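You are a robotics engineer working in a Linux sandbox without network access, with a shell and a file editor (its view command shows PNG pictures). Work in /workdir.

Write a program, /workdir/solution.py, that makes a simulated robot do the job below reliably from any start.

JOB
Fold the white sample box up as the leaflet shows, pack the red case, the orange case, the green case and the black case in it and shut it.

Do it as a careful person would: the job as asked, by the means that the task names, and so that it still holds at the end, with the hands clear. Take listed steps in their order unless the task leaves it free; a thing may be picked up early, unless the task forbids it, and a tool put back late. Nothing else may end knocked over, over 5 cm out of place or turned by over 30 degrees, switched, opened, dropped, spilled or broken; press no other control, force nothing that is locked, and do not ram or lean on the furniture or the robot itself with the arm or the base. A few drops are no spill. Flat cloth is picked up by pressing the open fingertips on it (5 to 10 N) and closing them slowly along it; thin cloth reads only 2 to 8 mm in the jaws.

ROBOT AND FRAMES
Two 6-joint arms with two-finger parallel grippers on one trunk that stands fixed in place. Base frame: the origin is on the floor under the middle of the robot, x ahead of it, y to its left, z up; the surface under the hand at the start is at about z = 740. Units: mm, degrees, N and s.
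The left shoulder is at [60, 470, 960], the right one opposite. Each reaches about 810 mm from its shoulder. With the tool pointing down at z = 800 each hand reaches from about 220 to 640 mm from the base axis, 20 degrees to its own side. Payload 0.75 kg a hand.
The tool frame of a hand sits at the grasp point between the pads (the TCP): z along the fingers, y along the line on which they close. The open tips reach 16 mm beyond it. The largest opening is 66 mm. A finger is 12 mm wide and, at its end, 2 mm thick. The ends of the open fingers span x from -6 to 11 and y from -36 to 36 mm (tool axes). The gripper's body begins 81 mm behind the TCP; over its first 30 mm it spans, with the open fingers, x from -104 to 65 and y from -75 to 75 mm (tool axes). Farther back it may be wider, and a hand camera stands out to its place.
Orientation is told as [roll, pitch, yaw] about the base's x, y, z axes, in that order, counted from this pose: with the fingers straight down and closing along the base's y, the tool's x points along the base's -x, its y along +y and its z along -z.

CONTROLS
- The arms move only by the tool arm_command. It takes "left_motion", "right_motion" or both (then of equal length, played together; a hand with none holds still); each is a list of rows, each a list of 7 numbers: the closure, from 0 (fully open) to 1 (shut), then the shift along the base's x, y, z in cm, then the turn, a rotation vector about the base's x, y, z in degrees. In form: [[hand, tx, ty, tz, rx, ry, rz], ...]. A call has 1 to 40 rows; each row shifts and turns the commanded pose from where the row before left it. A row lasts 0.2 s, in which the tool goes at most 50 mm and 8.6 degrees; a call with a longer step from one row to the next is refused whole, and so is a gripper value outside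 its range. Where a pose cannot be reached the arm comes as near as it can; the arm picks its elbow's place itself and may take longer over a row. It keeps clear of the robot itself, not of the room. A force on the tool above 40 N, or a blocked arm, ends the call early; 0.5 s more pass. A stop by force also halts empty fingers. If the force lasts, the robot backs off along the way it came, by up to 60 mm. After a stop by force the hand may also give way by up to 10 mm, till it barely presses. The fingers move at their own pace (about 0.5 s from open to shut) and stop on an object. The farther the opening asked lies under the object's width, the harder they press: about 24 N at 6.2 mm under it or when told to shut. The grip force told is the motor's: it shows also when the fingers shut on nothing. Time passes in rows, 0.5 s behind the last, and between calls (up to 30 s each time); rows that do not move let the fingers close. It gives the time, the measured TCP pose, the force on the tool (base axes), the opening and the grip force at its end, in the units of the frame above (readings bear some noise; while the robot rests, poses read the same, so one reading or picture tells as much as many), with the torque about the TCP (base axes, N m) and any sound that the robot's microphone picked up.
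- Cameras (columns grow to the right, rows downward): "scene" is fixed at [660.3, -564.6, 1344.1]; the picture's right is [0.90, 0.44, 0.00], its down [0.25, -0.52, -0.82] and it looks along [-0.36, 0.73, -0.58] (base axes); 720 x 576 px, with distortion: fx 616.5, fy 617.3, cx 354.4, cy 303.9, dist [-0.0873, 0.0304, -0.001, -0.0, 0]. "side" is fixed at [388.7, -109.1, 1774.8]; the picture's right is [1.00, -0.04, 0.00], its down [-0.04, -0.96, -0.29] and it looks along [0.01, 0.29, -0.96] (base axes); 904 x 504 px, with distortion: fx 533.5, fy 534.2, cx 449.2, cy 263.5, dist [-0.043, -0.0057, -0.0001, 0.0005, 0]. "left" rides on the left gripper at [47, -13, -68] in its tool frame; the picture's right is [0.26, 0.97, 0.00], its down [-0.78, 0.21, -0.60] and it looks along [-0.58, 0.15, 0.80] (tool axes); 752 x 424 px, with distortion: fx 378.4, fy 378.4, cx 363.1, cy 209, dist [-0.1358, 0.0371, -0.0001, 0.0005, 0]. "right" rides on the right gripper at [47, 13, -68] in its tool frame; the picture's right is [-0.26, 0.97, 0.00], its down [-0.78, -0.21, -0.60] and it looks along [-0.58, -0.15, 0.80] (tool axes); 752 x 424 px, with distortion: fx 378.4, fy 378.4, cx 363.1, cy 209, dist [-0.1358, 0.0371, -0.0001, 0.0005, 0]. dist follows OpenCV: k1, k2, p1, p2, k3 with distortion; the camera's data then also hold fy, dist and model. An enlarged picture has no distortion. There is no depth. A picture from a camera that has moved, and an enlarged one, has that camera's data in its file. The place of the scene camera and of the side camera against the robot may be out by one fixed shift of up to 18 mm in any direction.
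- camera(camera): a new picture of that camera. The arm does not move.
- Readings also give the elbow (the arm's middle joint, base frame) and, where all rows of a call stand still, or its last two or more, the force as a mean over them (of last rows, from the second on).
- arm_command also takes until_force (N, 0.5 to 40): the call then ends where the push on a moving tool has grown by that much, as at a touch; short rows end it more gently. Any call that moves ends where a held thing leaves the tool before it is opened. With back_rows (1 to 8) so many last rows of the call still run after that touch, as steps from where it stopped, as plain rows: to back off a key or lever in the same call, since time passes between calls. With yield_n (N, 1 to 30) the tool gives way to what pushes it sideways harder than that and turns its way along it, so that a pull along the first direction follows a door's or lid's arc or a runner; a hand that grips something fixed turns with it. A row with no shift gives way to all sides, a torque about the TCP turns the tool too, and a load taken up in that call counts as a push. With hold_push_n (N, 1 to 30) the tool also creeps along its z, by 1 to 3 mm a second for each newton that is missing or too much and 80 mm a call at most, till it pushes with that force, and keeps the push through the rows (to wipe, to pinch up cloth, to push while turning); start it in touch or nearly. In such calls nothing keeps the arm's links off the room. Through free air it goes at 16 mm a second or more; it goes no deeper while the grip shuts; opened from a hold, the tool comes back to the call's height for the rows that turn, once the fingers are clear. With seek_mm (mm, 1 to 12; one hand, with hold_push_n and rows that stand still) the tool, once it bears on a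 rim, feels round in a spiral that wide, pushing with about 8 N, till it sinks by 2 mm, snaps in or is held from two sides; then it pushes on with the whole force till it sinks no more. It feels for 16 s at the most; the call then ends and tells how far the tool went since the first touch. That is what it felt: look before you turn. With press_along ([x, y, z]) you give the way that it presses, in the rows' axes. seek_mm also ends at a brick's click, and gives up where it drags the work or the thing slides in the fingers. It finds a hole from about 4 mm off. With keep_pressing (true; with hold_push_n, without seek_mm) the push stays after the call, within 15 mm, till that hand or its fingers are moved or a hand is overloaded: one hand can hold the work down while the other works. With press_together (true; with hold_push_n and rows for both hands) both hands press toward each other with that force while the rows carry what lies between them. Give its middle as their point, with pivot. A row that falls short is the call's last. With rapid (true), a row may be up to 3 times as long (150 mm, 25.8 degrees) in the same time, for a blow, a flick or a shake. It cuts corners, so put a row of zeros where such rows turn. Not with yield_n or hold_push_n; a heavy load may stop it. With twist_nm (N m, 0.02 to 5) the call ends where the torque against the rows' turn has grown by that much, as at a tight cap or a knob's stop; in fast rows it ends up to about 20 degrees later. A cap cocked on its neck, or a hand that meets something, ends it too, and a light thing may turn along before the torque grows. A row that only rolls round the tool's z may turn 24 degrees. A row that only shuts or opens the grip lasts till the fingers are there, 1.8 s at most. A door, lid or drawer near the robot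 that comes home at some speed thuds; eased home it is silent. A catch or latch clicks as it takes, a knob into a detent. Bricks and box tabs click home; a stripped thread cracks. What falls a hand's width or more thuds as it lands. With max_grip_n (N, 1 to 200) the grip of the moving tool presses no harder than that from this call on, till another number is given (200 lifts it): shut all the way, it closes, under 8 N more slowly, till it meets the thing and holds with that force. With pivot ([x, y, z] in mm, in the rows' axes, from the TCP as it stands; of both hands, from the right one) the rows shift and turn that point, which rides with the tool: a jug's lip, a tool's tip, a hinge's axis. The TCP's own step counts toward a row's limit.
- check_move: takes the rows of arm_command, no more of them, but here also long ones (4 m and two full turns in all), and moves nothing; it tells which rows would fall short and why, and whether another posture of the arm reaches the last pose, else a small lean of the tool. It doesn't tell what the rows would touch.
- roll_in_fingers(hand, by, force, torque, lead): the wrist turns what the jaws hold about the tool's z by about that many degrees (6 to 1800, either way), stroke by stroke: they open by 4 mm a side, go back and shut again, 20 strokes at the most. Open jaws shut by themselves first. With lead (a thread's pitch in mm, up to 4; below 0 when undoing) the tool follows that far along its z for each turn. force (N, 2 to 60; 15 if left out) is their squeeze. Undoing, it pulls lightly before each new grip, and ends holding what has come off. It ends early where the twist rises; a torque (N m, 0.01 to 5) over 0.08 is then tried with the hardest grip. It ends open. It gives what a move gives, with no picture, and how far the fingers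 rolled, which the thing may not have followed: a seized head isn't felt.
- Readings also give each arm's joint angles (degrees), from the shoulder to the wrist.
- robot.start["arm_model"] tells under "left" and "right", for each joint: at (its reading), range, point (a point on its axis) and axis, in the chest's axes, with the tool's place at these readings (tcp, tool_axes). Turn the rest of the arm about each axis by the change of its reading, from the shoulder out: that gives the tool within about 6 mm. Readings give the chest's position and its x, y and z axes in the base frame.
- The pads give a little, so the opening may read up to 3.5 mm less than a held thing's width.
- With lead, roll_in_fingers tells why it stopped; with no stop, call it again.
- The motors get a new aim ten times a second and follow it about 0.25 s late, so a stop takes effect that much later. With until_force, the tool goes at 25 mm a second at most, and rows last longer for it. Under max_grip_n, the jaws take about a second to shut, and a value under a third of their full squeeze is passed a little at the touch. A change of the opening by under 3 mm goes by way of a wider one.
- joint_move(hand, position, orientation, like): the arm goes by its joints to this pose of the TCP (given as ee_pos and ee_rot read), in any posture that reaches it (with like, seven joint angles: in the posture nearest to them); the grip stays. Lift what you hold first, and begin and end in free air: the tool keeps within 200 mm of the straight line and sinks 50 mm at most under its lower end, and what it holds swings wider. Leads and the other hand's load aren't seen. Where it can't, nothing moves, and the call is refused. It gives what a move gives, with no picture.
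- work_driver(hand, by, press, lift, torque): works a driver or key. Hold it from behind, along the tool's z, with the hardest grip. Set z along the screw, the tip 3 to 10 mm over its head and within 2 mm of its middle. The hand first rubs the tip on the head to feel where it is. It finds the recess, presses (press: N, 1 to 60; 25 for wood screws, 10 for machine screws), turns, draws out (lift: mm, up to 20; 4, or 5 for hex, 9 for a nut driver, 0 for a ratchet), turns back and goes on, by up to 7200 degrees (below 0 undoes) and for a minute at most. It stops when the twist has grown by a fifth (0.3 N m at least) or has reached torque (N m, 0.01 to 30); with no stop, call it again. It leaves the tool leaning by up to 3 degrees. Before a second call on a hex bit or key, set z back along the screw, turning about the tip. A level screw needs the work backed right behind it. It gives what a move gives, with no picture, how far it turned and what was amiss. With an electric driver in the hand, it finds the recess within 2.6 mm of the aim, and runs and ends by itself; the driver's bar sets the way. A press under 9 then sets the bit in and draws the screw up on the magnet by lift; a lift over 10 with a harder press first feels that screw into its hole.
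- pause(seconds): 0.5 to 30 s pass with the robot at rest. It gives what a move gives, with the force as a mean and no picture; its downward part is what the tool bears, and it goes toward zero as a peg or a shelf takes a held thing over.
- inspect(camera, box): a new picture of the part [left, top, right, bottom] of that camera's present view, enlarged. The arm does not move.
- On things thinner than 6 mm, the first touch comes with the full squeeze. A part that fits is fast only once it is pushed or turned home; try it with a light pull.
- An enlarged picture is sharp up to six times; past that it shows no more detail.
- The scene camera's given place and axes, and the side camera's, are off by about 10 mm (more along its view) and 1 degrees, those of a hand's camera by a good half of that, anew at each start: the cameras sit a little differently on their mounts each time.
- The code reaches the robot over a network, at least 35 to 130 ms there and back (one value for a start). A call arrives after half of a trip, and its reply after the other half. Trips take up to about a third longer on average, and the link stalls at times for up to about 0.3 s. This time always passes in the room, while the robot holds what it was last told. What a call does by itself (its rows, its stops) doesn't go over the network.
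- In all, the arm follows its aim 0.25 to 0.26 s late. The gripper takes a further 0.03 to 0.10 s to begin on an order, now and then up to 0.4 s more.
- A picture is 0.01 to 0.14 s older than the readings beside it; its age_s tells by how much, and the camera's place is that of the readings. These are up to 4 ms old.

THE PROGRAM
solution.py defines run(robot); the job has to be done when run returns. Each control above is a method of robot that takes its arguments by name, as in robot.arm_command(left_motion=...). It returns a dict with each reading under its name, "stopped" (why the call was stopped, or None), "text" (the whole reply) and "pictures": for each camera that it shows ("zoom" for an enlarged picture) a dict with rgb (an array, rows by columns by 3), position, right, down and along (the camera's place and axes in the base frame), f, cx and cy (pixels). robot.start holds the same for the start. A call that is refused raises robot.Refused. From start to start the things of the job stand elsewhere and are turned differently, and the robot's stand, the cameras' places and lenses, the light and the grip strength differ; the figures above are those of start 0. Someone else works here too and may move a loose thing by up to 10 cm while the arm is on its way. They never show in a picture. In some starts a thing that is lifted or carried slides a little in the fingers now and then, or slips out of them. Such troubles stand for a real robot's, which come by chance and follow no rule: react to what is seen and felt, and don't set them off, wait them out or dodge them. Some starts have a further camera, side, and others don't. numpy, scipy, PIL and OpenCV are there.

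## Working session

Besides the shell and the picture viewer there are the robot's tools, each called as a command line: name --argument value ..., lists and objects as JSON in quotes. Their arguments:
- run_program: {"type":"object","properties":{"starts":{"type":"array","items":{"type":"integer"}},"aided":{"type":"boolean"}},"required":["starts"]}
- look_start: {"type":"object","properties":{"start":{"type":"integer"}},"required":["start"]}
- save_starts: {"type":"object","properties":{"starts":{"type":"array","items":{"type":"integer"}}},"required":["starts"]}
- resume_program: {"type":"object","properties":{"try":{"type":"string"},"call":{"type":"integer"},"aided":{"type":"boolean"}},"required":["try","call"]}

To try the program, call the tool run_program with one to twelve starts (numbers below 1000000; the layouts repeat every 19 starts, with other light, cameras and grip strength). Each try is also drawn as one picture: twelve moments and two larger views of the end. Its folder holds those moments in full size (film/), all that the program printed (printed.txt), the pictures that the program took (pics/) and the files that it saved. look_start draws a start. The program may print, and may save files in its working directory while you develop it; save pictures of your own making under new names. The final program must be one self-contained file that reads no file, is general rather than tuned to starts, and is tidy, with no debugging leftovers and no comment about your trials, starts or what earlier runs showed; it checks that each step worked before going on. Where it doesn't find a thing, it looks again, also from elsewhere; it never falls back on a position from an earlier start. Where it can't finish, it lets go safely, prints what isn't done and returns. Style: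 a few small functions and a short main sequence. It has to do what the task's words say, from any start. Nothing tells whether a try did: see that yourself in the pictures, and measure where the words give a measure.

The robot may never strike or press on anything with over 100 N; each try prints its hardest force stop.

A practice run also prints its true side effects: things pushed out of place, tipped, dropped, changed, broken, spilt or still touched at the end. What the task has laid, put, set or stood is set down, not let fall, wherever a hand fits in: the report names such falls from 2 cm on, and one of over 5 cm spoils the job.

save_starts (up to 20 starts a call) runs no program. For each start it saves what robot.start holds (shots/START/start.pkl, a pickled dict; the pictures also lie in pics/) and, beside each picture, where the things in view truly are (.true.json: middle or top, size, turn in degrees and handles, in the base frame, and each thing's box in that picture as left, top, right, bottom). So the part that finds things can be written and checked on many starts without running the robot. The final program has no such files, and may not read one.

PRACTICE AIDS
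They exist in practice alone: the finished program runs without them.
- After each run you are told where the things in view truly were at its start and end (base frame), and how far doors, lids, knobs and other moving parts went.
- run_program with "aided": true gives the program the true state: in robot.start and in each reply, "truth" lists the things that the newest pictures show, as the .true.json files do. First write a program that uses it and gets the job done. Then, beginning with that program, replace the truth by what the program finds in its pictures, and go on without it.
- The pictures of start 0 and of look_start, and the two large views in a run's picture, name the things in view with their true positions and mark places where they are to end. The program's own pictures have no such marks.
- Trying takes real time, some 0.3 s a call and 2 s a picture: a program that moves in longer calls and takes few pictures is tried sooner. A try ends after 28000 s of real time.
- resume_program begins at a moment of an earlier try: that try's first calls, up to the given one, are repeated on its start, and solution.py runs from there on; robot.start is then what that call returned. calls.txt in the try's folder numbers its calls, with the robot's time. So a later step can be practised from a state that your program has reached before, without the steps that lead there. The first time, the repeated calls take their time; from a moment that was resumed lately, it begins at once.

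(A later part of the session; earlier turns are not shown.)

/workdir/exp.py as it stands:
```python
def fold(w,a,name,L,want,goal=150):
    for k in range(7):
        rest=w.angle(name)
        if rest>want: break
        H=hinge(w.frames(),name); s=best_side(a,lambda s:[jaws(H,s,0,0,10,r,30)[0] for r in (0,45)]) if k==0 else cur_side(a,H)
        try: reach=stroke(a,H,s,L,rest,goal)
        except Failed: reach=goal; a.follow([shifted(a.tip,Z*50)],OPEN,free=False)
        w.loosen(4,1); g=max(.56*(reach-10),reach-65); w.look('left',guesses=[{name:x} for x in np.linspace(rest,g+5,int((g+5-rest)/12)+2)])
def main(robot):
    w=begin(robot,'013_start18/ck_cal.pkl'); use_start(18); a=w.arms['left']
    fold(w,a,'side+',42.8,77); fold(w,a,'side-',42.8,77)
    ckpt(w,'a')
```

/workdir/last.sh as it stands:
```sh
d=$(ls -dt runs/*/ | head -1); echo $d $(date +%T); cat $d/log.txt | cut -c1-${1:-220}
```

```bash
cd /workdir; sh last.sh
```

```text
runs/037_start18/ 19:03:53
[13 20s] closed left tip [102.3  -0.9   0.1] dir [ -3.7   0.  -99.9] goalerr [ 3.7 -0.9  0.1] f [ 0.5  3.1 18.4] w 56.5 12.0
[14 24s] peak left tip [96.  -0.8 14.3] dir [ 49.8   0.8 -86.7] goalerr [-1.8 -0.8 -0.8] f [ 2.2 -0.6 20.2] w 50.7 0.0
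[15 24s] ang planned 39 d=14 T(406 215 741 y32 t0) s+=4
[18 26s] look left 0.90/132 [406.1 216.6  31.9] s+=4 | T(407 216 741 y32 t0) s+=4
[22 33s] closed left tip [102.2  -2.9   0.4] dir [  -2.4   -0.4 -100. ] goalerr [ 2.6 -2.9 -0.3] f [14.9 -4.2 14.1] w 58.7 8.7
[23 36s] peak left tip [96.2 -2.8 15.1] dir [ 49.5   0.8 -86.9] goalerr [-0.9 -2.8 -0.5] f [ 8.5 -3.7 14.7] w 53.7 3.9
[24 36s] ang planned 41 d=16 T(408 216 741 y32 t0) s+=47
[27 39s] look left 0.91/131 [406.2 219.2  32.2] s+=18 | T(407 218 741 y32 t0) s+=18
[31 45s] closed left tip [99.4 -1.2  0.8] dir [  -0.9   -0.1 -100. ] goalerr [ 1.7 -1.2 -0.4] f [13.2 -1.8 16.1] w 59.0 9.1
[32 49s]    !! stopped in row 20 (left hand): the force on the tool passed its limit at 40 N (the readings are from after the stop); the commanded pose is now the measured one
[34 50s] look left 0.90/124 [391.6 212.9  31.1] s+=34 | T(393 210 741 y31 t0) s+=34
[40 61s] closed left tip [88.6 -0.3  0.2] dir [  -2.5   -0.9 -100. ] goalerr [-2.3 -0.3 -1. ] f [ 5.7 -0.4 21.5] w 49.7 4.5
[41 65s] peak left tip [78.5  0.8 14. ] dir [ 69.1   0.1 -72.3] goalerr [ 1.3  0.8 -0.9] f [ 4.6  2.3 24.7] w 35.0 0.0
[42 65s] ang planned 92 d=14 T(392 209 741 y31 t0) s+=101
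[45 69s] look left 0.91/130 [390.3 210.9  31.2] s+=50 | T(391 209 741 y31 t0) s+=50
[49 80s] peak left tip [62.7 -0.9  7.6] dir [ 61.8  -0.5 -78.6] goalerr [ 1.4 -0.9  0.5] f [ 1.3  3.8 22.5] w 17.4 5.8
[50 80s] ang planned 149 d=32 T(391 209 741 y31 t0) s+=146 fe+=-25 be+=-25
[53 84s] look left 0.57/133 [389.6 209.   31.3] s+=76 | T(390 208 742 y31 t0) s+=76 fe+=-6 be+=-6
[57 96s]    !! stopped in row 26 (left hand): the held thing left the tool; the commanded pose is now the measured one
[58 97s]    !! stopped in row 1 (left hand): the held thing left the tool; the commanded pose is now the measured one
[59 98s] peak left tip [57.9  1.5  8.8] dir [ 62.4  -0.1 -78.1] goalerr [2.6 1.5 0.4] f [15.8 -5.7 16.4] w 21.5 2.7
[60 98s] ang planned 149 d=40 T(389 208 741 y31 t0) s+=143 fe+=-19 be+=-19
[63 101s] look left 0.56/142 [384.6 208.7  31.3] s+=82 | T(385 207 741 y31 t0) s+=82 fe+=-7 be+=-7
[67 108s] closed left tip [-100.9    0.3   -0.7] dir [  4.5   0.2 -99.9] goalerr [-1.4  0.3 -0.8] f [-6.2  0.3 23.9] w 59.2 8.8
[68 112s] peak left tip [-94.6   2.2  13.6] dir [-48.5   0.6 -87.5] goalerr [ 1.3  2.2 -2.1] f [-8.2  0.1 22.5] w 50.6 0.2
[69 112s] ang planned 41 d=17 T(382 205 741 y31 t0) s+=82 fe+=-7
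[70 113s]    !! stopped in row 1 (left hand): the force on the tool passed its limit at 41 N (the readings are from after the stop); the commanded pose is now the measured one
[72 114s] look left 0.88/151 [383.2 208.1  30.6] s+=82 | T(383 207 742 y31 t0) s+=82 fe+=-7
[76 122s] closed left tip [-101.3    0.4   -0.7] dir [  4.7  -0.1 -99.9] goalerr [-1.8  0.4 -0.8] f [-1.4 -2.3 17.8] w 58.3 7.6
[77 126s] peak left tip [-95.3   2.7  13.5] dir [-48.7   1.  -87.3] goalerr [ 1.1  2.7 -2. ] f [-7.8  2.7 21. ] w 50.8 0.2
[78 126s] ang planned 41 d=16 T(380 206 741 y30 t0) s+=82 fe+=-7
[81 128s] look left 0.90/165 [379.7 207.6  30. ] s+=82 | T(380 206 741 y30 t0) s+=82 be+=-7
[85 135s] closed left tip [-101.7    1.7   -1. ] dir [  4.5   0.5 -99.9] goalerr [-2.2  1.7 -1.1] f [-8.5  6.4 17.6] w 58.8 6.6
[86 139s] peak left tip [-95.    2.2  13.5] dir [-49.2   0.8 -87. ] goalerr [ 1.8  2.2 -2.2] f [-12.4   5.9  25. ] w 50.4 0.0
[87 139s] ang planned 41 d=16 T(378 204 741 y30 t0) s+=82
[88 139s]    !! stopped in row 2 (left hand): the force on the tool passed its limit at 45 N (the readings are from after the stop); the commanded pose is now the measured one
[90 141s] look left 0.92/164 [378.1 206.8  29.7] s+=82 | T(379 205 741 y30 t0) s+=82 be+=-7
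[94 149s] closed left tip [-102.7   -0.9   -1.2] dir [  4.6  -0.2 -99.9] goalerr [-3.2 -0.9 -1.3] f [-4.2 -4.3 17. ] w 58.2 7.4
[95 153s] peak left tip [-97.4   1.6  13.5] dir [-48.4  -0.1 -87.5] goalerr [ 0.4  1.6 -2. ] f [-7.  -1.  18.8] w 51.2 0.0
[96 153s] ang planned 41 d=16 T(375 203 741 y29 t0) s+=82 fe+=-7
[99 155s] look left 0.89/168 [373.6 205.3  28.9] s+=82 s-=1 | T(374 203 741 y29 t0) s+=82 be+=-7
[104 167s] closed left tip [-102.3   -0.9   -0.9] dir [  4.   -0.1 -99.9] goalerr [-3.6 -0.9 -1.2] f [-1.2 -4.5 18.4] w 57.1 13.6
[105 170s] peak left tip [-98.3   1.4  13.4] dir [-48.8   0.6 -87.3] goalerr [-0.7  1.4 -1.9] f [-8.5  1.  20.1] w 50.4 0.0
[106 170s] ang planned 40 d=15 T(371 202 741 y28 t0) s+=81
[109 173s] look left 0.92/157 [369.7 204.   28.3] s+=82 s-=1 | T(370 202 741 y28 t0) s+=81 fe+=-7
[113 179s] closed left tip [-101.8   -0.7   -1.1] dir [  4.5  -0.3 -99.9] goalerr [-2.3 -0.7 -1.3] f [-5.   1.  14.4] w 58.1 7.2
[114 182s] peak left tip [-97.    1.9  13.3] dir [-48.5   0.4 -87.4] goalerr [-0.   1.9 -2.2] f [-7.7  0.9 21. ] w 50.9 0.1
[115 182s] ang planned 41 d=16 T(366 201 741 y27 t0) s+=81 fe+=-7
[118 185s] look left 0.90/165 [365.1 203.2  27.5] s+=82 | T(366 201 741 y27 t0) s+=81 fe+=-7
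[122 191s] closed left tip [-101.6    1.4   -1.2] dir [  4.5   0.6 -99.9] goalerr [-2.1  1.4 -1.3] f [-2.4 -2.7 17.4] w 58.8 7.9
[123 195s] peak left tip [-95.6   2.4  13.4] dir [-49.3   1.2 -87. ] goalerr [ 1.1  2.4 -2.2] f [-7.9  4.6 20.7] w 50.2 0.0
[124 195s] ang planned 41 d=16 T(362 199 741 y27 t0) s+=81
[127 198s] look left 0.88/165 [362.4 200.6  27.1] s+=82 s-=1 | T(363 198 741 y27 t0) s+=81 fe+=-7
[128 200s] CKPT a
```

```bash
cd /workdir && ls && wc -l src/*.py exp.py && cat build.sh last.sh dm.sh && cat src/a_geo.py src/b_arm.py
```

```text
an.py
build.sh
cal13.pkl
dm.sh
exp.py
geo.py
last.sh
mont.py
pics
rect.py
runs
shots
solution.py
src
start0
top.py
v
   76 src/a_geo.py
  216 src/b_arm.py
  116 src/c_box.py
  189 src/d_see.py
  108 src/dev.py
   26 src/dev0.py
   71 src/e_fold.py
   26 src/kin0.py
  111 src/model0.py
   12 exp.py
  951 total
cat src/[a-k]_*.py src/dev.py ${1:-exp.py} > solution.py; python3 -c "import ast;ast.parse(open('solution.py').read())"
d=$(ls -dt runs/*/ | head -1); echo $d $(date +%T); cat $d/log.txt | cut -c1-${1:-220}
# dm.sh cols scale [glob...]: montage of the newest run's debug pictures
d=$(ls -dt runs/*/ | head -1); c=$1; s=$2; shift; shift; f=""; for g in "${@:-*}"; do f="$f $(ls $d/dbg/$g.jpg)"; done; python3 mont.py v/m.png $c $s $f
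import re

import cv2
import numpy as np

X, Y, Z = np.eye(3)
DOWN = np.diag([-1., 1., -1.])


# ---------------------------------------------------------------- geometry
def turn(vector):
    """Rotation matrix of a rotation vector in degrees."""
    return cv2.Rodrigues(np.radians(np.asarray(vector, float)))[0]


def turn_of(rotation):
    """Rotation vector in degrees of a rotation matrix."""
    return np.degrees(cv2.Rodrigues(np.ascontiguousarray(rotation))[0].ravel())


def frame(rotation=np.eye(3), origin=(0, 0, 0)):
    out = np.eye(4)
    out[:3, :3], out[:3, 3] = rotation, origin
    return out


def apply(pose, points):
    return np.asarray(points, float) @ pose[:3, :3].T + pose[:3, 3]


def about(point, vector):
    """Rigid turn by a rotation vector about a point."""
    rotation = turn(vector)
    return frame(rotation, point - rotation @ point)


def shifted(pose, shift):
    return frame(pose[:3, :3], pose[:3, 3] + shift)


def gap(a, b):
    """Shift and turn that lead from pose a to pose b."""
    return np.r_[b[:3, 3] - a[:3, 3], turn_of(b[:3, :3] @ a[:3, :3].T)]


def advance(pose, step):
    return frame(turn(step[3:]) @ pose[:3, :3], pose[:3, 3] + step[:3])


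def unit(v):
    return v / (np.linalg.norm(v, axis=-1, keepdims=True) + 1e-12)


def wrap(angle):
    return (angle + 180) % 360 - 180


def sin(angle):
    return np.sin(np.radians(angle))


def cos(angle):
    return np.cos(np.radians(angle))


def heading(v):
    return np.degrees(np.arctan2(v[1], v[0]))


def hand_pose(point, along, across):
    """Hand at a point, its fingers pointing along one direction and closing along another."""
    z = unit(np.asarray(along, float))
    y = unit(across - z * (z @ across))
    return frame(np.array([np.cross(y, z), y, z]).T, point)


# ---------------------------------------------------------------- arms
UPPER, FORE, HAND, KINK = 305.94, 300., 200., 11.31
OPEN = 66.
TIP = frame(origin=(2.7, 0, 16.5))          # middle of the fingertips' edges in the tool frame
LOW = np.array([-170, -95, 22, -168, 8, -168])
HIGH = np.array([170, 66, 170, 168, 121, 168])
SOFTNESS = np.array([.5, .17, .19, 1.5, .7, 1.5])      # degrees per N m
ARM_SIGMA = np.r_[.7, 1, 1, 2.5, 2.5, 2.5, .1, .2, 3, 3, 3, 7, 7, 12, .6, .6, .6]


def links(shoulder, q):
    """Joint points, joint axes and tool pose of an arm at joint angles q."""
    waist = turn(Z * q[0])
    fore = waist @ turn(Y * (q[1] + q[2]))
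    rolled = fore @ turn(Z * q[3])
    tool = rolled @ turn(Y * q[4]) @ turn(Z * q[5])
    elbow = shoulder + UPPER * waist @ [sin(q[1] + KINK), 0, cos(q[1] + KINK)]
    wrist = elbow + FORE * fore[:, 2]
    points = np.array([shoulder, shoulder, elbow, wrist, wrist, wrist])
    axes = np.array([Z, waist[:, 1], waist[:, 1], fore[:, 2], rolled[:, 1], tool[:, 2]])
    return points, axes, frame(tool, wrist + HAND * tool[:, 2])


def solve_joints(shoulder, tool):
    """Joint angles for a tool pose; beyond its reach the arm comes out straight."""
    w = tool[:3, 3] - HAND * tool[:3, 2] - shoulder
    d = np.clip(np.linalg.norm(w), 50, UPPER + FORE - .01)
    slope = heading([w[2], np.hypot(w[0], w[1])])
    upper = slope - np.degrees(np.arccos((UPPER ** 2 + d * d - FORE ** 2) / (2 * UPPER * d)))
    fore = slope + np.degrees(np.arccos((FORE ** 2 + d * d - UPPER ** 2) / (2 * FORE * d)))
    m = (turn(Z * heading(w)) @ turn(Y * fore)).T @ tool[:3, :3]
    return np.array([heading(w), upper - KINK, fore - upper + KINK, heading(m[:, 2]),
                     np.degrees(np.arccos(np.clip(m[2, 2], -1, 1))), heading([-m[2, 0], m[2, 1]])])


def weight_torques(q):
    """Rough torque of the arm's own weight about each joint."""
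    points, axes, tool = links(np.zeros(3), q)
    masses = np.array([points[2], points[3], apply(tool, [-15, 0, -110])])
    carried = np.array([[0, 0, 0], [.9, .5, .8], [0, .5, .8], [0, 0, .8], [0, 0, .8], [0, 0, .8]])
    lever = carried @ masses - carried.sum(1)[:, None] * points
    return np.einsum('ij,ij->i', axes, np.cross(lever, -Z)) / 100


def giving(shoulder, q, force):
    """How far each joint gives way when the fingertips push with this force."""
    points, axes, tool = links(shoulder, q)
    return SOFTNESS * (np.cross(axes, apply(tool, TIP[:3, 3]) - points) @ force) / 1000


class Failed(Exception):
    """A step of the job did not work."""


class Arm:
    """One arm: its calibrated fingertip pose, and moves that allow for sag and friction."""

    def __init__(self, robot, side, errors):
        self.robot, self.side, self.errors = robot, side, errors
        self.sign = 1 if side == 'left' else -1
        self.shoulder = np.array([60., 470. * self.sign, 960.])
        self.servo = np.array([[0, 0, .25, 0], [0, .2, .4, .1], [0, .15, .3, .08],
                               [0, .9, .35, 0], [0, .25, .35, 0], [0, .8, .35, 0]])
        self.servo_cov = np.array([np.diag([.3, g, .15, h]) ** 2 for g, h in
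                                   [(0, 0), (.07, .03), (.1, .04), (.4, .1), (.3, .1), (.8, .1)]])
        self.read(robot.start)
        self.mount = np.linalg.inv(self.reading) @ camera_pose(robot.start['pictures'][side])
        self.way, self.grip = np.zeros(6), OPEN
        self.resync()

    def read(self, reply):
        roll, pitch, yaw = reply[self.side + '_ee_rot']
        rotation = turn(Z * yaw) @ turn(Y * pitch) @ turn(X * roll) @ DOWN
        self.reading = frame(rotation, reply[self.side + '_ee_pos'])
        self.q = solve_joints(self.shoulder, self.reading)
        self.width = reply[self.side + '_gripper_width']
        self.squeeze = reply[self.side + '_gripper_force']
        self.force = np.array(reply[self.side + '_contact_force'])

    def resync(self):
        """Take the arm's aim to be the one that would hold it where it is."""
        self.way, self.goal, self.push = np.zeros(6), self.q, np.zeros(3)
        self.aim = links(self.shoulder, self.q - self.lag(self.q, self.way))[2]

    def true_tool(self, q, errors=None):
        e = self.errors if errors is None else errors
        bent = q + e[:6] + np.r_[0, e[6:8], 0, 0, 0] * weight_torques(q)
        return shifted(links(self.shoulder, bent)[2], e[8:11])

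    def true_mount(self, errors=None):
        e = self.errors if errors is None else errors
        return self.mount @ frame(turn(e[14:17]), e[11:14])

    @property
    def tip(self):
        return self.true_tool(self.q) @ TIP

    def joints_for(self, tip):
        e = self.errors
        q = solve_joints(self.shoulder, shifted(tip @ np.linalg.inv(TIP), -e[8:11])) - e[:6]
        return q - np.r_[0, e[6:8], 0, 0, 0] * weight_torques(q)

    def slack(self, tip):
        """How far in degrees the joints stay from their limits at this fingertip pose."""
        q = self.joints_for(tip)
        return min((q - LOW).min(), (HIGH - q).min())

    def lag_terms(self, q, way):
        load = weight_torques(q)
        return np.c_[np.ones(6), load, -way, -way * abs(load)]

    def lag(self, q, way):
        """How far each joint stays off its aim after moving the given way."""
        return (self.lag_terms(q, way) * self.servo).sum(1)

    def learn(self, moved):
        seen = wrap(self.q - solve_joints(self.shoulder, self.aim)) - self.lag(self.q, self.way)
        for j, h in enumerate(self.lag_terms(self.q, self.way)):
            if moved[j] and abs(seen[j]) < 2.5:
                cov = self.servo_cov[j] + np.diag([.08, 0, .03, 0]) ** 2
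                gain = cov @ h / (h @ cov @ h + .15 ** 2)
                self.servo[j] += gain * seen[j]
                self.servo_cov[j] = cov - np.outer(gain, h @ cov)

    def rows_for(self, path, grips, pushes):
        """Command rows that carry the joints along a path, and the point of the path that each row aims at."""
        rows, aims, last = [], [], self.goal.copy()
        for k, (q, grip, push) in enumerate(zip(path, grips, pushes)):
            moving = abs(q - last) > .12
            self.way = np.where(moving, np.sign(q - last), self.way)
            last, give = np.where(moving, q, last), giving(self.shoulder, q, push)
            self.way[1:3] = np.where(abs(give) > .15, np.sign(give), self.way)[1:3]
            rows += self.rows_to(q - self.lag(q, self.way) + give, grip)
            aims += [k] * (len(rows) - len(aims))
        self.goal, self.push = path[-1], pushes[-1]
        return rows, aims

    def rows_to(self, joints, grip):
        aim = links(self.shoulder, joints)[2]
        step, self.aim = gap(self.aim, aim), aim
        self.grip = grip = grip if abs(grip - self.grip) > 3.2 or grip in (0, OPEN) else self.grip
        count = int(max(np.linalg.norm(step[:3]) / 49, np.linalg.norm(step[3:]) / 8.4)) + 1
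        row = np.r_[np.clip(1 - grip / OPEN, 0, 1), step[:3] / 10 / count, step[3:] / count]
        return [row.tolist()] * count

    def send(self, rows, **options):
        """Play the rows; gives the row at which something left the fingers, if it did."""
        for first in range(0, len(rows), 40):
            self.reply = self.robot.arm_command(**{self.side + '_motion': rows[first:first + 40]}, **options)
            self.read(self.reply)
            stop = self.reply['stopped']
            if stop:
                self.resync()
                if 'left the tool' not in stop:
                    raise Failed(f'the {self.side} arm was {stop}')
                row = re.search(r'row (\d+)', stop)
                return first + int(row[1]) - 1 if row else min(first + 40, len(rows)) - 1

    def follow(self, tips, grip=None, speed=100., push=(0, 0, 0), free=True, **options):
        """Lead the fingertips through poses along straight lines, at about this many mm a second."""
        widths = np.broadcast_to(self.grip if grip is None else grip, len(tips))
        path, grips, pushes, force = [], [], [], self.push
        pose, width = self.true_tool(self.goal) @ TIP, self.grip if np.ndim(grip) else widths[0]
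        for tip, end_width, end_force in zip(tips, widths, np.broadcast_to(push, (len(tips), 3))):
            step = gap(pose, tip)
            count = int(np.ceil(max(np.linalg.norm(step[:3]), 4 * np.linalg.norm(step[3:]), .1,
                                    np.linalg.norm(end_force - force)) / (speed * .2)))
            for share in np.arange(1, count + 1) / count:
                path.append(self.joints_for(advance(pose, step * share)))
                grips.append(width + (end_width - width) * share)
                pushes.append(force + (end_force - force) * share)
            pose, width, force = tip, end_width, end_force
        self.run(path, grips, pushes, free and not np.any(pushes), **options)

    def run(self, path, grips, pushes, free, **options):
        if (np.array(path) < LOW - 4).any() or (np.array(path) > HIGH + 4).any():
            raise Failed(f'the {self.side} arm cannot reach that far')
        before = self.q
        rows, aims = self.rows_for(path, grips, pushes)
        row = self.send(rows, **options)
        if row is not None:
            rest = max(aims[row], 1) if len(path) > 1 else 0
            self.run(path[rest:], grips[rest:], pushes[rest:], False, **options)
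        elif free:
            recent = path[-1] - ([before] + path)[max(len(path) - 4, 0)]
            self.learn((recent * self.way > .4) & ((self.q - before) * self.way > .3))

    def swing(self, tip, grip=None):
        """Go to a pose through free air, all joints turning evenly."""
        start, end = self.goal, self.joints_for(tip)
        travel = gap(links(self.shoulder, start)[2], links(self.shoulder, end)[2])
        count = int(max(np.linalg.norm(travel[:3]) / 32, abs(end - start).max() / 9, np.linalg.norm(travel[3:]) / 6.5)) + 1
        path = [start + (end - start) * k / count for k in range(1, count + 1)]
        self.run(path, [self.grip if grip is None else grip] * count, np.zeros((count, 3)), True)

    def settle(self, tip, within=1.2, tries=4):
        """Correct what friction left over until the fingertips are at the pose."""
        goal = self.joints_for(tip)
        for _ in range(tries):
            left = gap(self.tip, tip)
            if np.linalg.norm(left[:3]) < within and np.linalg.norm(left[3:]) < 1.5:
                break
            short, aim = goal - self.q, solve_joints(self.shoulder, self.aim)
            moving = abs(short) > [.06, .07, .07, .2, .15, .4]
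            way = np.where(moving, np.sign(short), self.way)
            reverse = self.lag(goal, self.way) - self.lag(goal, way)
            self.way, before = way, self.q
            self.send(self.rows_to(aim + short * moving + .8 * reverse, self.grip))
            self.learn((self.q - before) * way > .3)
        self.goal = goal if abs(goal - self.q).max() < .5 else self.q

    def go(self, tip, grip=None, speed=120., within=1.2):
        self.follow([tip], grip, speed)
        self.settle(tip, within)
```

```bash
cd /workdir && cat src/c_box.py src/d_see.py src/e_fold.py
```

```text
# ---------------------------------------------------------------- the box: panels of the flat blank, in mm
# The box frame sits in the middle of the bottom: x across, y toward the lid, z up.
HALF = 1.5                                  # half the card's thickness
TABLE = 740.


def mirror(points):
    return [(-x, y) for x, y in points][::-1]


def both(points):
    return points + mirror(points)


SIDE = [(86.5, -66), (129.3, -66), (129.3, 66), (86.5, 66)]
FRONT_EAR = [(90, -65.7), (90, -120.9), (117.3, -120.9), (127.1, -101.5), (127.1, -65.7)]
BACK_EAR = [(127.1, 65.7), (127.1, 97), (117.3, 116.6), (90, 116.6), (90, 65.7)]
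WING = [(81.8, 119.3), (88.5, 120.6), (95.5, 125.3), (102, 132), (110, 144.5), (116.4, 157.2), (116.4, 220.3),
        (81.8, 233.8)]
PANELS = {  # name: parent, point on the crease, axis of the crease, outline
    'bottom': (None, (0, 0), (0, 0), both([(86.5, -69), (86.5, 69)])),
    'side+': ('bottom', (86.5, 0), (0, -1), SIDE),
    'side-': ('bottom', (-86.5, 0), (0, 1), mirror(SIDE)),
    'front ear+': ('side+', (108, -65.7), (-1, 0), FRONT_EAR),
    'front ear-': ('side-', (-108, -65.7), (-1, 0), mirror(FRONT_EAR)),
    'back ear+': ('side+', (108, 65.7), (1, 0), BACK_EAR),
    'back ear-': ('side-', (-108, 65.7), (1, 0), mirror(BACK_EAR)),
    'front': ('bottom', (0, -69), (-1, 0), both([(87.7, -112.5), (87.7, -69)])),
    'rim': ('front', (0, -112.1), (-1, 0), both([(83, -118.8), (83.3, -112.1)])),
    'inner': ('rim', (0, -118.8), (-1, 0), both([(80.4, -159.2), (83, -118.8)])),
    'back': ('bottom', (0, 69), (1, 0), both([(86, 69), (86, 112.3)])),
    'lid': ('back', (0, 112.1), (1, 0), both([(82, 112.1), (82, 240)])),
    'wing+': ('lid', (81.8, 176), (0, -1), WING),
    'wing-': ('lid', (-81.8, 176), (0, 1), mirror(WING)),
    'flap': ('lid', (0, 239.8), (1, 0), both([(77, 239.8), (64.7, 275.3)])),
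}
NAMES = list(PANELS)
CUT_EDGES = {
    'side+': SIDE, 'front ear+': FRONT_EAR, 'back ear+': BACK_EAR, 'wing+': WING,
    'front': [(87.7, -112.5), (87.7, -74)],
    'inner': [(0, -159.2), (30, -159.2), (32, -162.3), (63, -162.3), (65, -159.2), (80.4, -159.2), (83, -119)],
    'back': [(86, 69), (86, 112.3)],
    'flap': [(77, 240.5), (64.7, 275.3), (0, 275.3)],
    'bottom': [(29, -64.7), (29, -59.4), (66, -59.4), (66, -64.7), (29, -64.7)],
}


def points_along(line, spacing):
    """Evenly spaced points on a polyline, each with the line's direction."""
    out = []
    for a, b in zip(np.array(line[:-1], float), np.array(line[1:], float)):
        count = int(round((np.linalg.norm(b - a) - 1.5) / spacing))
        out += [np.r_[a + (b - a) * (k + .5) / count, unit(b - a)] for k in range(count)]
    return out


def ancestry(name):
    return [] if name == 'bottom' else ancestry(PANELS[name][0]) + [name]


EDGES = np.array([np.r_[NAMES.index(panel), point] for name, line in CUT_EDGES.items()
                  for panel, cut in ((name, line), (name.replace('+', '-'), mirror(line)))
                  for point in points_along(cut, 3.)])
CARRIED_BY = np.array([[crease in ancestry(name) for crease in NAMES[1:]] for name in NAMES])


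def crease(name):
    """Point on a panel's crease and the crease's axis, in the flat blank."""
    return np.r_[PANELS[name][1], 0.], np.r_[PANELS[name][2], 0.]


def panel_frames(pose, angles):
    frames = [pose]
    for name, angle in zip(NAMES[1:], angles):
        point, axis = crease(name)
        frames.append(frames[NAMES.index(PANELS[name][0])] @ about(point, axis * angle))
    return np.array(frames)


def hidden(frames, eye, points, owners):
    """Which points some other panel hides from the eye."""
    out = np.zeros(len(points), bool)
    for k, name in enumerate(NAMES):
        back = np.linalg.inv(frames[k])
        e, p, outline = apply(back, eye), apply(back, points), np.array(PANELS[name][3])
        face = np.sign(e[2]) * HALF
        share = (e[2] - face) / (e[2] - p[:, 2] + 1e-9)
        offset = (e[:2] + share[:, None] * (p[:, :2] - e[:2]))[:, None] - outline
        side = unit(np.roll(outline, -1, 0) - outline)
        inside = (offset[..., 1] * side[:, 0] - offset[..., 0] * side[:, 1]).min(1) > -1
        out |= inside & (share > 0) & ((p[:, 2] - face) * np.sign(e[2]) < -.7) & (owners != k)
    return out


def box_edges(frames, camera):
    """Visible points on the cut edges: panel, place, direction along the edge, direction off the card."""
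    k, eye = EDGES[:, 0].astype(int), camera[:3, 3]
    face = HALF * np.sign(np.einsum('ij,ij->i', eye - frames[:, :3, 3], frames[:, :3, 2]))[k]
    points = np.einsum('nij,nj->ni', frames[k, :3, :3], np.c_[EDGES[:, 1:3], face]) + frames[k, :3, 3]
    along = np.einsum('nij,nj->ni', frames[k, :3, :2], EDGES[:, 3:5])
    outward = np.cross(along, frames[k, :3, 2])
    seen = ~hidden(frames, eye, points, k) & ((points - eye) @ camera[:3, 2] > 20)
    return k[seen], points[seen], along[seen], outward[seen]


def finger_edges(width):
    """Points on the fingers' outlines in the tool frame: place, direction along, direction into the finger."""
    near, far = np.array([7.7, .6, 16.5]), np.array([-2.3, 0, 16.5])
    lines = [([far, near - .6 * Y], 1., -Z + .3 * Y), ([near, near + [7.6, 18.8, -40]], 2., -X - Y),
             ([far, far + [-14.8, 4, -40]], 2., X + Y)]
    out = np.array([np.r_[p, inward] for line, spacing, inward in lines for p in points_along(line, spacing)])
    out[:, 1] += width / 2
    out = np.r_[out, out * np.tile([1, -1, 1], 3)]
    return out[:, :3], out[:, 3:6], out[:, 6:]


# ---------------------------------------------------------------- seeing
def camera_pose(picture):
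    return frame(np.array([picture['right'], picture['down'], picture['along']]).T, picture['position'])


def project(picture, camera, points):
    p = (np.asarray(points) - camera[:3, 3]) @ camera[:3, :3]
    depth = np.maximum(p[..., 2], 1e-3)
    x, y = p[..., 0] / depth, p[..., 1] / depth
    k1, k2, p1, p2, k3 = picture.get('dist', np.zeros(5))
    r = np.minimum(x * x + y * y, 3)
    scale = 1 + r * (k1 + r * (k2 + r * k3))
    u = x * scale + 2 * p1 * x * y + p2 * (r + 2 * x * x)
    v = y * scale + 2 * p2 * x * y + p1 * (r + 2 * y * y)
    return np.stack([picture['f'] * u + picture['cx'], picture.get('fy', picture['f']) * v + picture['cy']], -1)


def sample(image, pixels):
    pixels = np.clip(pixels, -9, 9999).astype('f4')
    return cv2.remap(image, pixels[..., 0], pixels[..., 1], cv2.INTER_LINEAR, borderMode=cv2.BORDER_REPLICATE)


def disc(size):
    return cv2.getStructuringElement(cv2.MORPH_ELLIPSE, (size, size))


class View:
    """A picture prepared for finding the card's edges."""

    def __init__(self, picture):
        self.picture = picture
        rgb = picture['rgb'].astype('f4')
        blue = cv2.GaussianBlur(rgb[..., 2], (0, 0), .8)
        top = np.percentile(blue, 97)
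        self.white = blue / top
        self.bright = cv2.GaussianBlur(rgb.max(2), (0, 0), .8) / top
        dark = cv2.morphologyEx((self.bright < .36).astype('u1'), cv2.MORPH_OPEN, disc(13))
        self.robot = cv2.dilate(dark, disc(9))

    def normals(self, camera, points, along, outward):
        """Pixels of edge points, the edges' normals there, and pixels moved along them per mm in x, y, z."""
        pixels = project(self.picture, camera, points)
        slopes = np.stack([project(self.picture, camera, points + e * .1) - pixels for e in np.eye(3)], 2) * 10
        tangent = unit(np.einsum('nij,nj->ni', slopes, along))
        normal = np.c_[tangent[:, 1], -tangent[:, 0]]
        normal *= np.sign(np.einsum('ni,nij,nj->n', normal, slopes, outward))[:, None]
        return pixels, normal, np.einsum('ni,nij->nj', normal, slopes)

    def inside(self, pixels):
        return ((pixels > 3) & (pixels < np.array(self.white.shape[::-1]) - 4)).all(-1)

    def steps(self, pixels, normal, reach, fingers=False):
        """Distance along each normal to the likeliest step from light to dark, and whether there is one."""
        span = np.arange(-np.ceil(reach.max()) - 2, np.ceil(reach.max()) + 2.1, .5)
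        line = pixels[:, None] + normal[:, None] * span[:, None]
        value = sample(np.minimum(self.bright, .6) if fingers else self.white, line)
        drop, span, rows = value[:, :-4] - value[:, 4:], span[2:-2], np.arange(len(pixels))
        drop = drop * (self.inside(line) & (fingers | (sample(self.robot, line) == 0)))[:, 2:-2]
        nearness = np.where(abs(span) <= reach[:, None], 1 - .5 * (span / reach[:, None]) ** 2, 0)
        best = np.clip(np.argmax((np.minimum(drop, .22) + .05 * drop) * nearness, 1), 2, len(span) - 3)
        for _ in range(3):
            uphill = np.sign(drop[rows, best + 1] - drop[rows, best - 1]).astype(int)
            best = np.clip(best + uphill * (drop[rows, best + uphill] > drop[rows, best]), 2, len(span) - 3)
        a, b, c = (drop[rows, best + k] for k in (-1, 0, 1))
        offset = span[best] + .25 * np.clip((a - c) / (a - 2 * b + c - 1e-9), -2, 2)
        return offset, (b > .07) & (a > 0) & (c > 0) & (abs(offset) < reach + 1)


class World:
    """Joint estimate of the box's pose, its crease angles and the errors of arms and cameras."""
    POSE, ANGLES = slice(0, 6), slice(6, 20)
    ERRORS = {'left': slice(20, 37), 'right': slice(37, 54), 'scene': slice(54, 60), 'side': slice(60, 66)}

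    def __init__(self, robot):
        self.robot = robot
        self.state = np.zeros(66)
        fixed = [12, 12, 20, 1, 1, 1]
        self.cov = np.diag(np.r_[np.zeros(20), ARM_SIGMA, ARM_SIGMA, fixed, fixed] ** 2)
        self.arms = {side: Arm(robot, side, self.state[self.ERRORS[side]]) for side in ('left', 'right')}

    def box(self, state=None):
        s = self.state if state is None else state
        return frame(turn([s[3], s[4], 0]) @ turn(Z * s[5]), s[:3])

    def frames(self, state=None):
        s = self.state if state is None else state
        return panel_frames(self.box(s), s[self.ANGLES])

    def angle(self, name):
        return self.state[5 + NAMES.index(name)]

    def expect(self, name, angle, sigma):
        k = 5 + NAMES.index(name)
        self.state[k], self.cov[k], self.cov[:, k] = angle, 0, 0
        self.cov[k, k] = sigma ** 2

    def loosen(self, shift, spin):
        """Allow for the box having slid on the table."""
        self.cov[[0, 1, 5], [0, 1, 5]] += np.array([shift, shift, spin]) ** 2

    def place(self, x, y, yaw, shift, spin):
        self.state[self.POSE] = x, y, TABLE + HALF, 0, 0, yaw
        self.cov[self.POSE], self.cov[:, self.POSE] = 0, 0
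        self.loosen(shift, spin)

    def camera(self, name, picture, state=None):
        errors = (self.state if state is None else state)[self.ERRORS[name]]
        if name not in self.arms:
            return camera_pose(picture) @ frame(turn(errors[3:]), errors[:3])
        arm = self.arms[name]
        q = solve_joints(arm.shoulder, camera_pose(picture) @ np.linalg.inv(arm.mount))
        return arm.true_tool(q, errors) @ arm.true_mount(errors)

    def pose_slopes(self, pose_of, state, part):
        """A pose, and how it shifts and turns with each number of one part of the state."""
        pose, slopes = pose_of(state), np.zeros((6, len(state)))
        for k in range(len(state))[part]:
            slopes[:, k] = gap(pose, pose_of(state + .05 * (np.arange(len(state)) == k))) / .05
        return pose, slopes

    @staticmethod
    def rigid_rows(slope, points, centre):
        return np.c_[slope, np.radians(np.cross(points - centre, slope))]

    def card_rows(self, name, view, state):
        """Pixels and normals of the visible card edges, and how they move with the state."""
        camera, slopes = self.pose_slopes(lambda s: self.camera(name, view.picture, s), state, self.ERRORS[name])
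        frames = self.frames(state)
        owners, points, along, outward = box_edges(frames, camera)
        pixels, normal, slope = view.normals(camera, points, along, outward)
        rows = -self.rigid_rows(slope, points, camera[:3, 3]) @ slopes
        rows[:, self.POSE] = self.rigid_rows(slope, points, state[:3])
        for k, panel in enumerate(NAMES[1:]):
            point, axis = crease(panel)
            moment = self.rigid_rows(slope, points, apply(frames[k + 1], point))[:, 3:]
            rows[:, 6 + k] = moment @ frames[k + 1][:3, :3] @ axis * CARRIED_BY[owners, k]
        keep = view.inside(pixels) & (sample(view.robot, pixels[None])[0] == 0) if len(pixels) else []
        return pixels[keep], normal[keep], rows[keep], owners[keep]

    def finger_rows(self, name, view, state):
        arm, part = self.arms[name], self.ERRORS[name]
        mount, slopes = self.pose_slopes(lambda s: arm.true_mount(s[part]), state, part)
        points, along, inward = finger_edges(arm.width)
        pixels, normal, slope = view.normals(mount, points, along, inward)
        rows, keep = -self.rigid_rows(slope, points, mount[:3, 3]) @ slopes, view.inside(pixels)
        return pixels[keep], normal[keep], rows[keep], np.zeros(keep.sum(), int)

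    def fit(self, name, view, state, fingers=False, widest=45.):
        """Pull the estimate onto the edges in a picture; gives state, covariance, and hits per edge point."""
        cov = self.cov
        for limit in [r for r in (45, 45, 30, 30, 20, 20, 14, 10, 10, 7, 5, 4, 3, 3) if r <= widest]:
            pixels, normal, rows, owners = (self.finger_rows if fingers else self.card_rows)(name, view, state)
            if len(pixels) < 12:
                return self.state, self.cov, np.zeros(0, bool), np.zeros(0, int)
            spread = np.sqrt(np.einsum('ij,ij->i', rows @ self.cov, rows))
            reach = np.minimum(3 + 2.5 * spread, limit)
            offset, found = view.steps(pixels, normal, reach, fingers)
            target, miss = offset + rows @ (state - self.state), offset * .5
            for _ in range(4):
                weight = found / (1 + (miss / (reach / 4)) ** 2) / (1 + reach / 3) ** 2
                cov = np.linalg.solve(np.eye(len(state)) + self.cov @ (rows.T * weight) @ rows, self.cov)
                change = cov @ rows.T @ (weight * target)
                miss = target - rows @ change
            state = self.state + change
        return state, (cov + cov.T) / 2, found & (abs(miss) < 1.3), owners

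    def look(self, name, fingers=False, guesses=({},), sigma=6.):
        """Take a picture and update the estimate, trying each guess at the crease angles.
        Gives the share of the edges that lie where they should."""
        view = View(self.robot.camera(camera=name)['pictures'][name])
        if name in self.arms:
            k = np.arange(66)[self.ERRORS[name]][:11]
            self.cov[k, k] += np.r_[.03, .03, .03, .08, .08, .08, 0, 0, .3, .3, .3] ** 2
        if fingers:
            state, cov, hits, _ = self.fit(name, view, self.state.copy(), True)
            if hits.sum() > .45 * max(len(hits), 30):
                self.state[:], self.cov = state, cov
            DEBUG(self, name, view, state, hits.mean(), len(hits), True)
        fits = []
        for guess in guesses:
            for panel, angle in guess.items():
                self.expect(panel, angle, sigma)
            state, cov, hits, _ = self.fit(name, view, self.state.copy())
            fits.append((hits.sum() - .5 * len(hits), hits.sum() / max(len(hits), 30), state.copy(), cov, len(hits)))
        _, share, state, cov, count = max(fits, key=lambda fit: fit[0])
        if share > .45:
            self.state[:], self.cov = state, cov
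        DEBUG(self, name, view, state, share, count, False)
        return share
# ---------------------------------------------------------------- folding
# A path is a list of stages; a stage is a speed and a list of (fingertip pose, opening, downward push).
INNER, MIDDLE, OUTER = -1, 0, 1


def hinge(frames, name):
    """Frame on a panel's crease: x along it, y toward the panel when flat, z up from its parent."""
    point, axis = crease(name)
    return frames[NAMES.index(PANELS[name][0])] @ frame(np.array([axis, np.cross(Z, axis), Z]).T, point)


def jaws(place, side, finger, y, z, roll, width, push=0., order=None):
    """Waypoint with one fingertip at (y, z) of a hinge frame; a positive roll raises the outer finger."""
    rotation = turn(X * roll) @ hand_pose(Z, -Z, Y * side)[:3, :3]
    middle = np.array([0, y, z]) - finger * width / 2 * np.array([0, cos(roll), sin(roll)])
    return place @ frame(rotation, middle), width if order is None else order, push


def perform(arm, path):
    for speed, points in path:
        poses, widths, pushes = zip(*points)
        if speed:
            arm.follow(poses, widths, speed, -np.outer(pushes, Z), free=speed >= 100)
        else:
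            arm.swing(poses[0], widths[0])


def stroke_steps(length, rest, inside, goal):
    """Angle of the flap, roll of the hand and opening while the inner finger stays this far inside the crease."""
    height, steps = max(length * sin(rest) - HALF * cos(rest) - HALF, 0), []
    for roll in np.linspace(0, 45, 10):
        lead = np.degrees(np.arcsin(min((height + inside * sin(roll)) / length, sin(72))))
        recess = .1 * (length * sin(lead) - inside * sin(roll))
        steps.append((roll + lead, roll, length * cos(lead) + inside * cos(roll) + HALF * sin(lead) - recess))
    if steps[-1][0] > 107 and inside > .65 * length:
        for angle in np.arange(129, 175, 5):
            roll = min(45, 45 + (140 - angle) * .7)
            steps.append((angle, roll, (HALF + inside * sin(angle) + HALF * cos(angle)) / sin(angle - roll)))
    return [step for step in steps if step[0] <= goal]


def stroke(arm, place, side, length, rest, goal, first=-2.7):
    """One finger holds the card down inside a crease while the other takes the flap by its edge and folds it over.
    Gives the angle that the flap should have reached."""
    inside = min(OPEN - 5 - length * cos(rest) - HALF * sin(rest), length - 3)
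    first, width = min(first + rest / 4, -.5), stroke_steps(length, rest, inside, goal)[0][2]

    def at(roll, width, order=None, z=HALF, push=20.):
        return jaws(place, side, INNER, -inside, z, roll, width, push, order)

    perform(arm, [(0, [at(first, OPEN, z=60, push=0)]), (100, [at(first, OPEN, z=9, push=0)]),
                  (40, [at(first, OPEN, z=1, push=0), at(first, OPEN, z=1, push=16)])])
    if rest < 35:
        for extra in (5, 8.5, 12):
            perform(arm, [(40, [at(first, width + 4 - extra / 2, width - extra, push=16)])])
            if arm.squeeze > 4:
                break
        where(W,arm,'closed')
        held = apply(np.linalg.inv(place), arm.tip[:3, 3])[1] - arm.width / 2
        inside -= width - arm.width - .3
        place = place @ frame(origin=Y * (held + inside))
    steps = stroke_steps(length, rest, inside, goal if rest > 5 else min(goal, 42))
    preload = np.interp([angle - roll for angle, roll, _ in steps], [30, 60], [4, 2])
    points = [at(roll, width, min(width - load, arm.grip), push=22 if rest < 5 else 20)
              for (_, roll, width), load in zip(steps, preload)]
    perform(arm, [(60, [at(first, steps[0][2], arm.grip)] + points)])
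    where(W,arm,'peak'); ang('planned %.0f d=%.0f'%(steps[-1][0],inside))
    angle, roll, width = steps[-1]
    perform(arm, [(50, [at(roll, w) for w in np.arange(width + 8, OPEN, 8)] + [at(roll, OPEN, z=4, push=0)]),
                  (100, [at(min(roll, 25), OPEN, z=60, push=0)])])
    return angle
```

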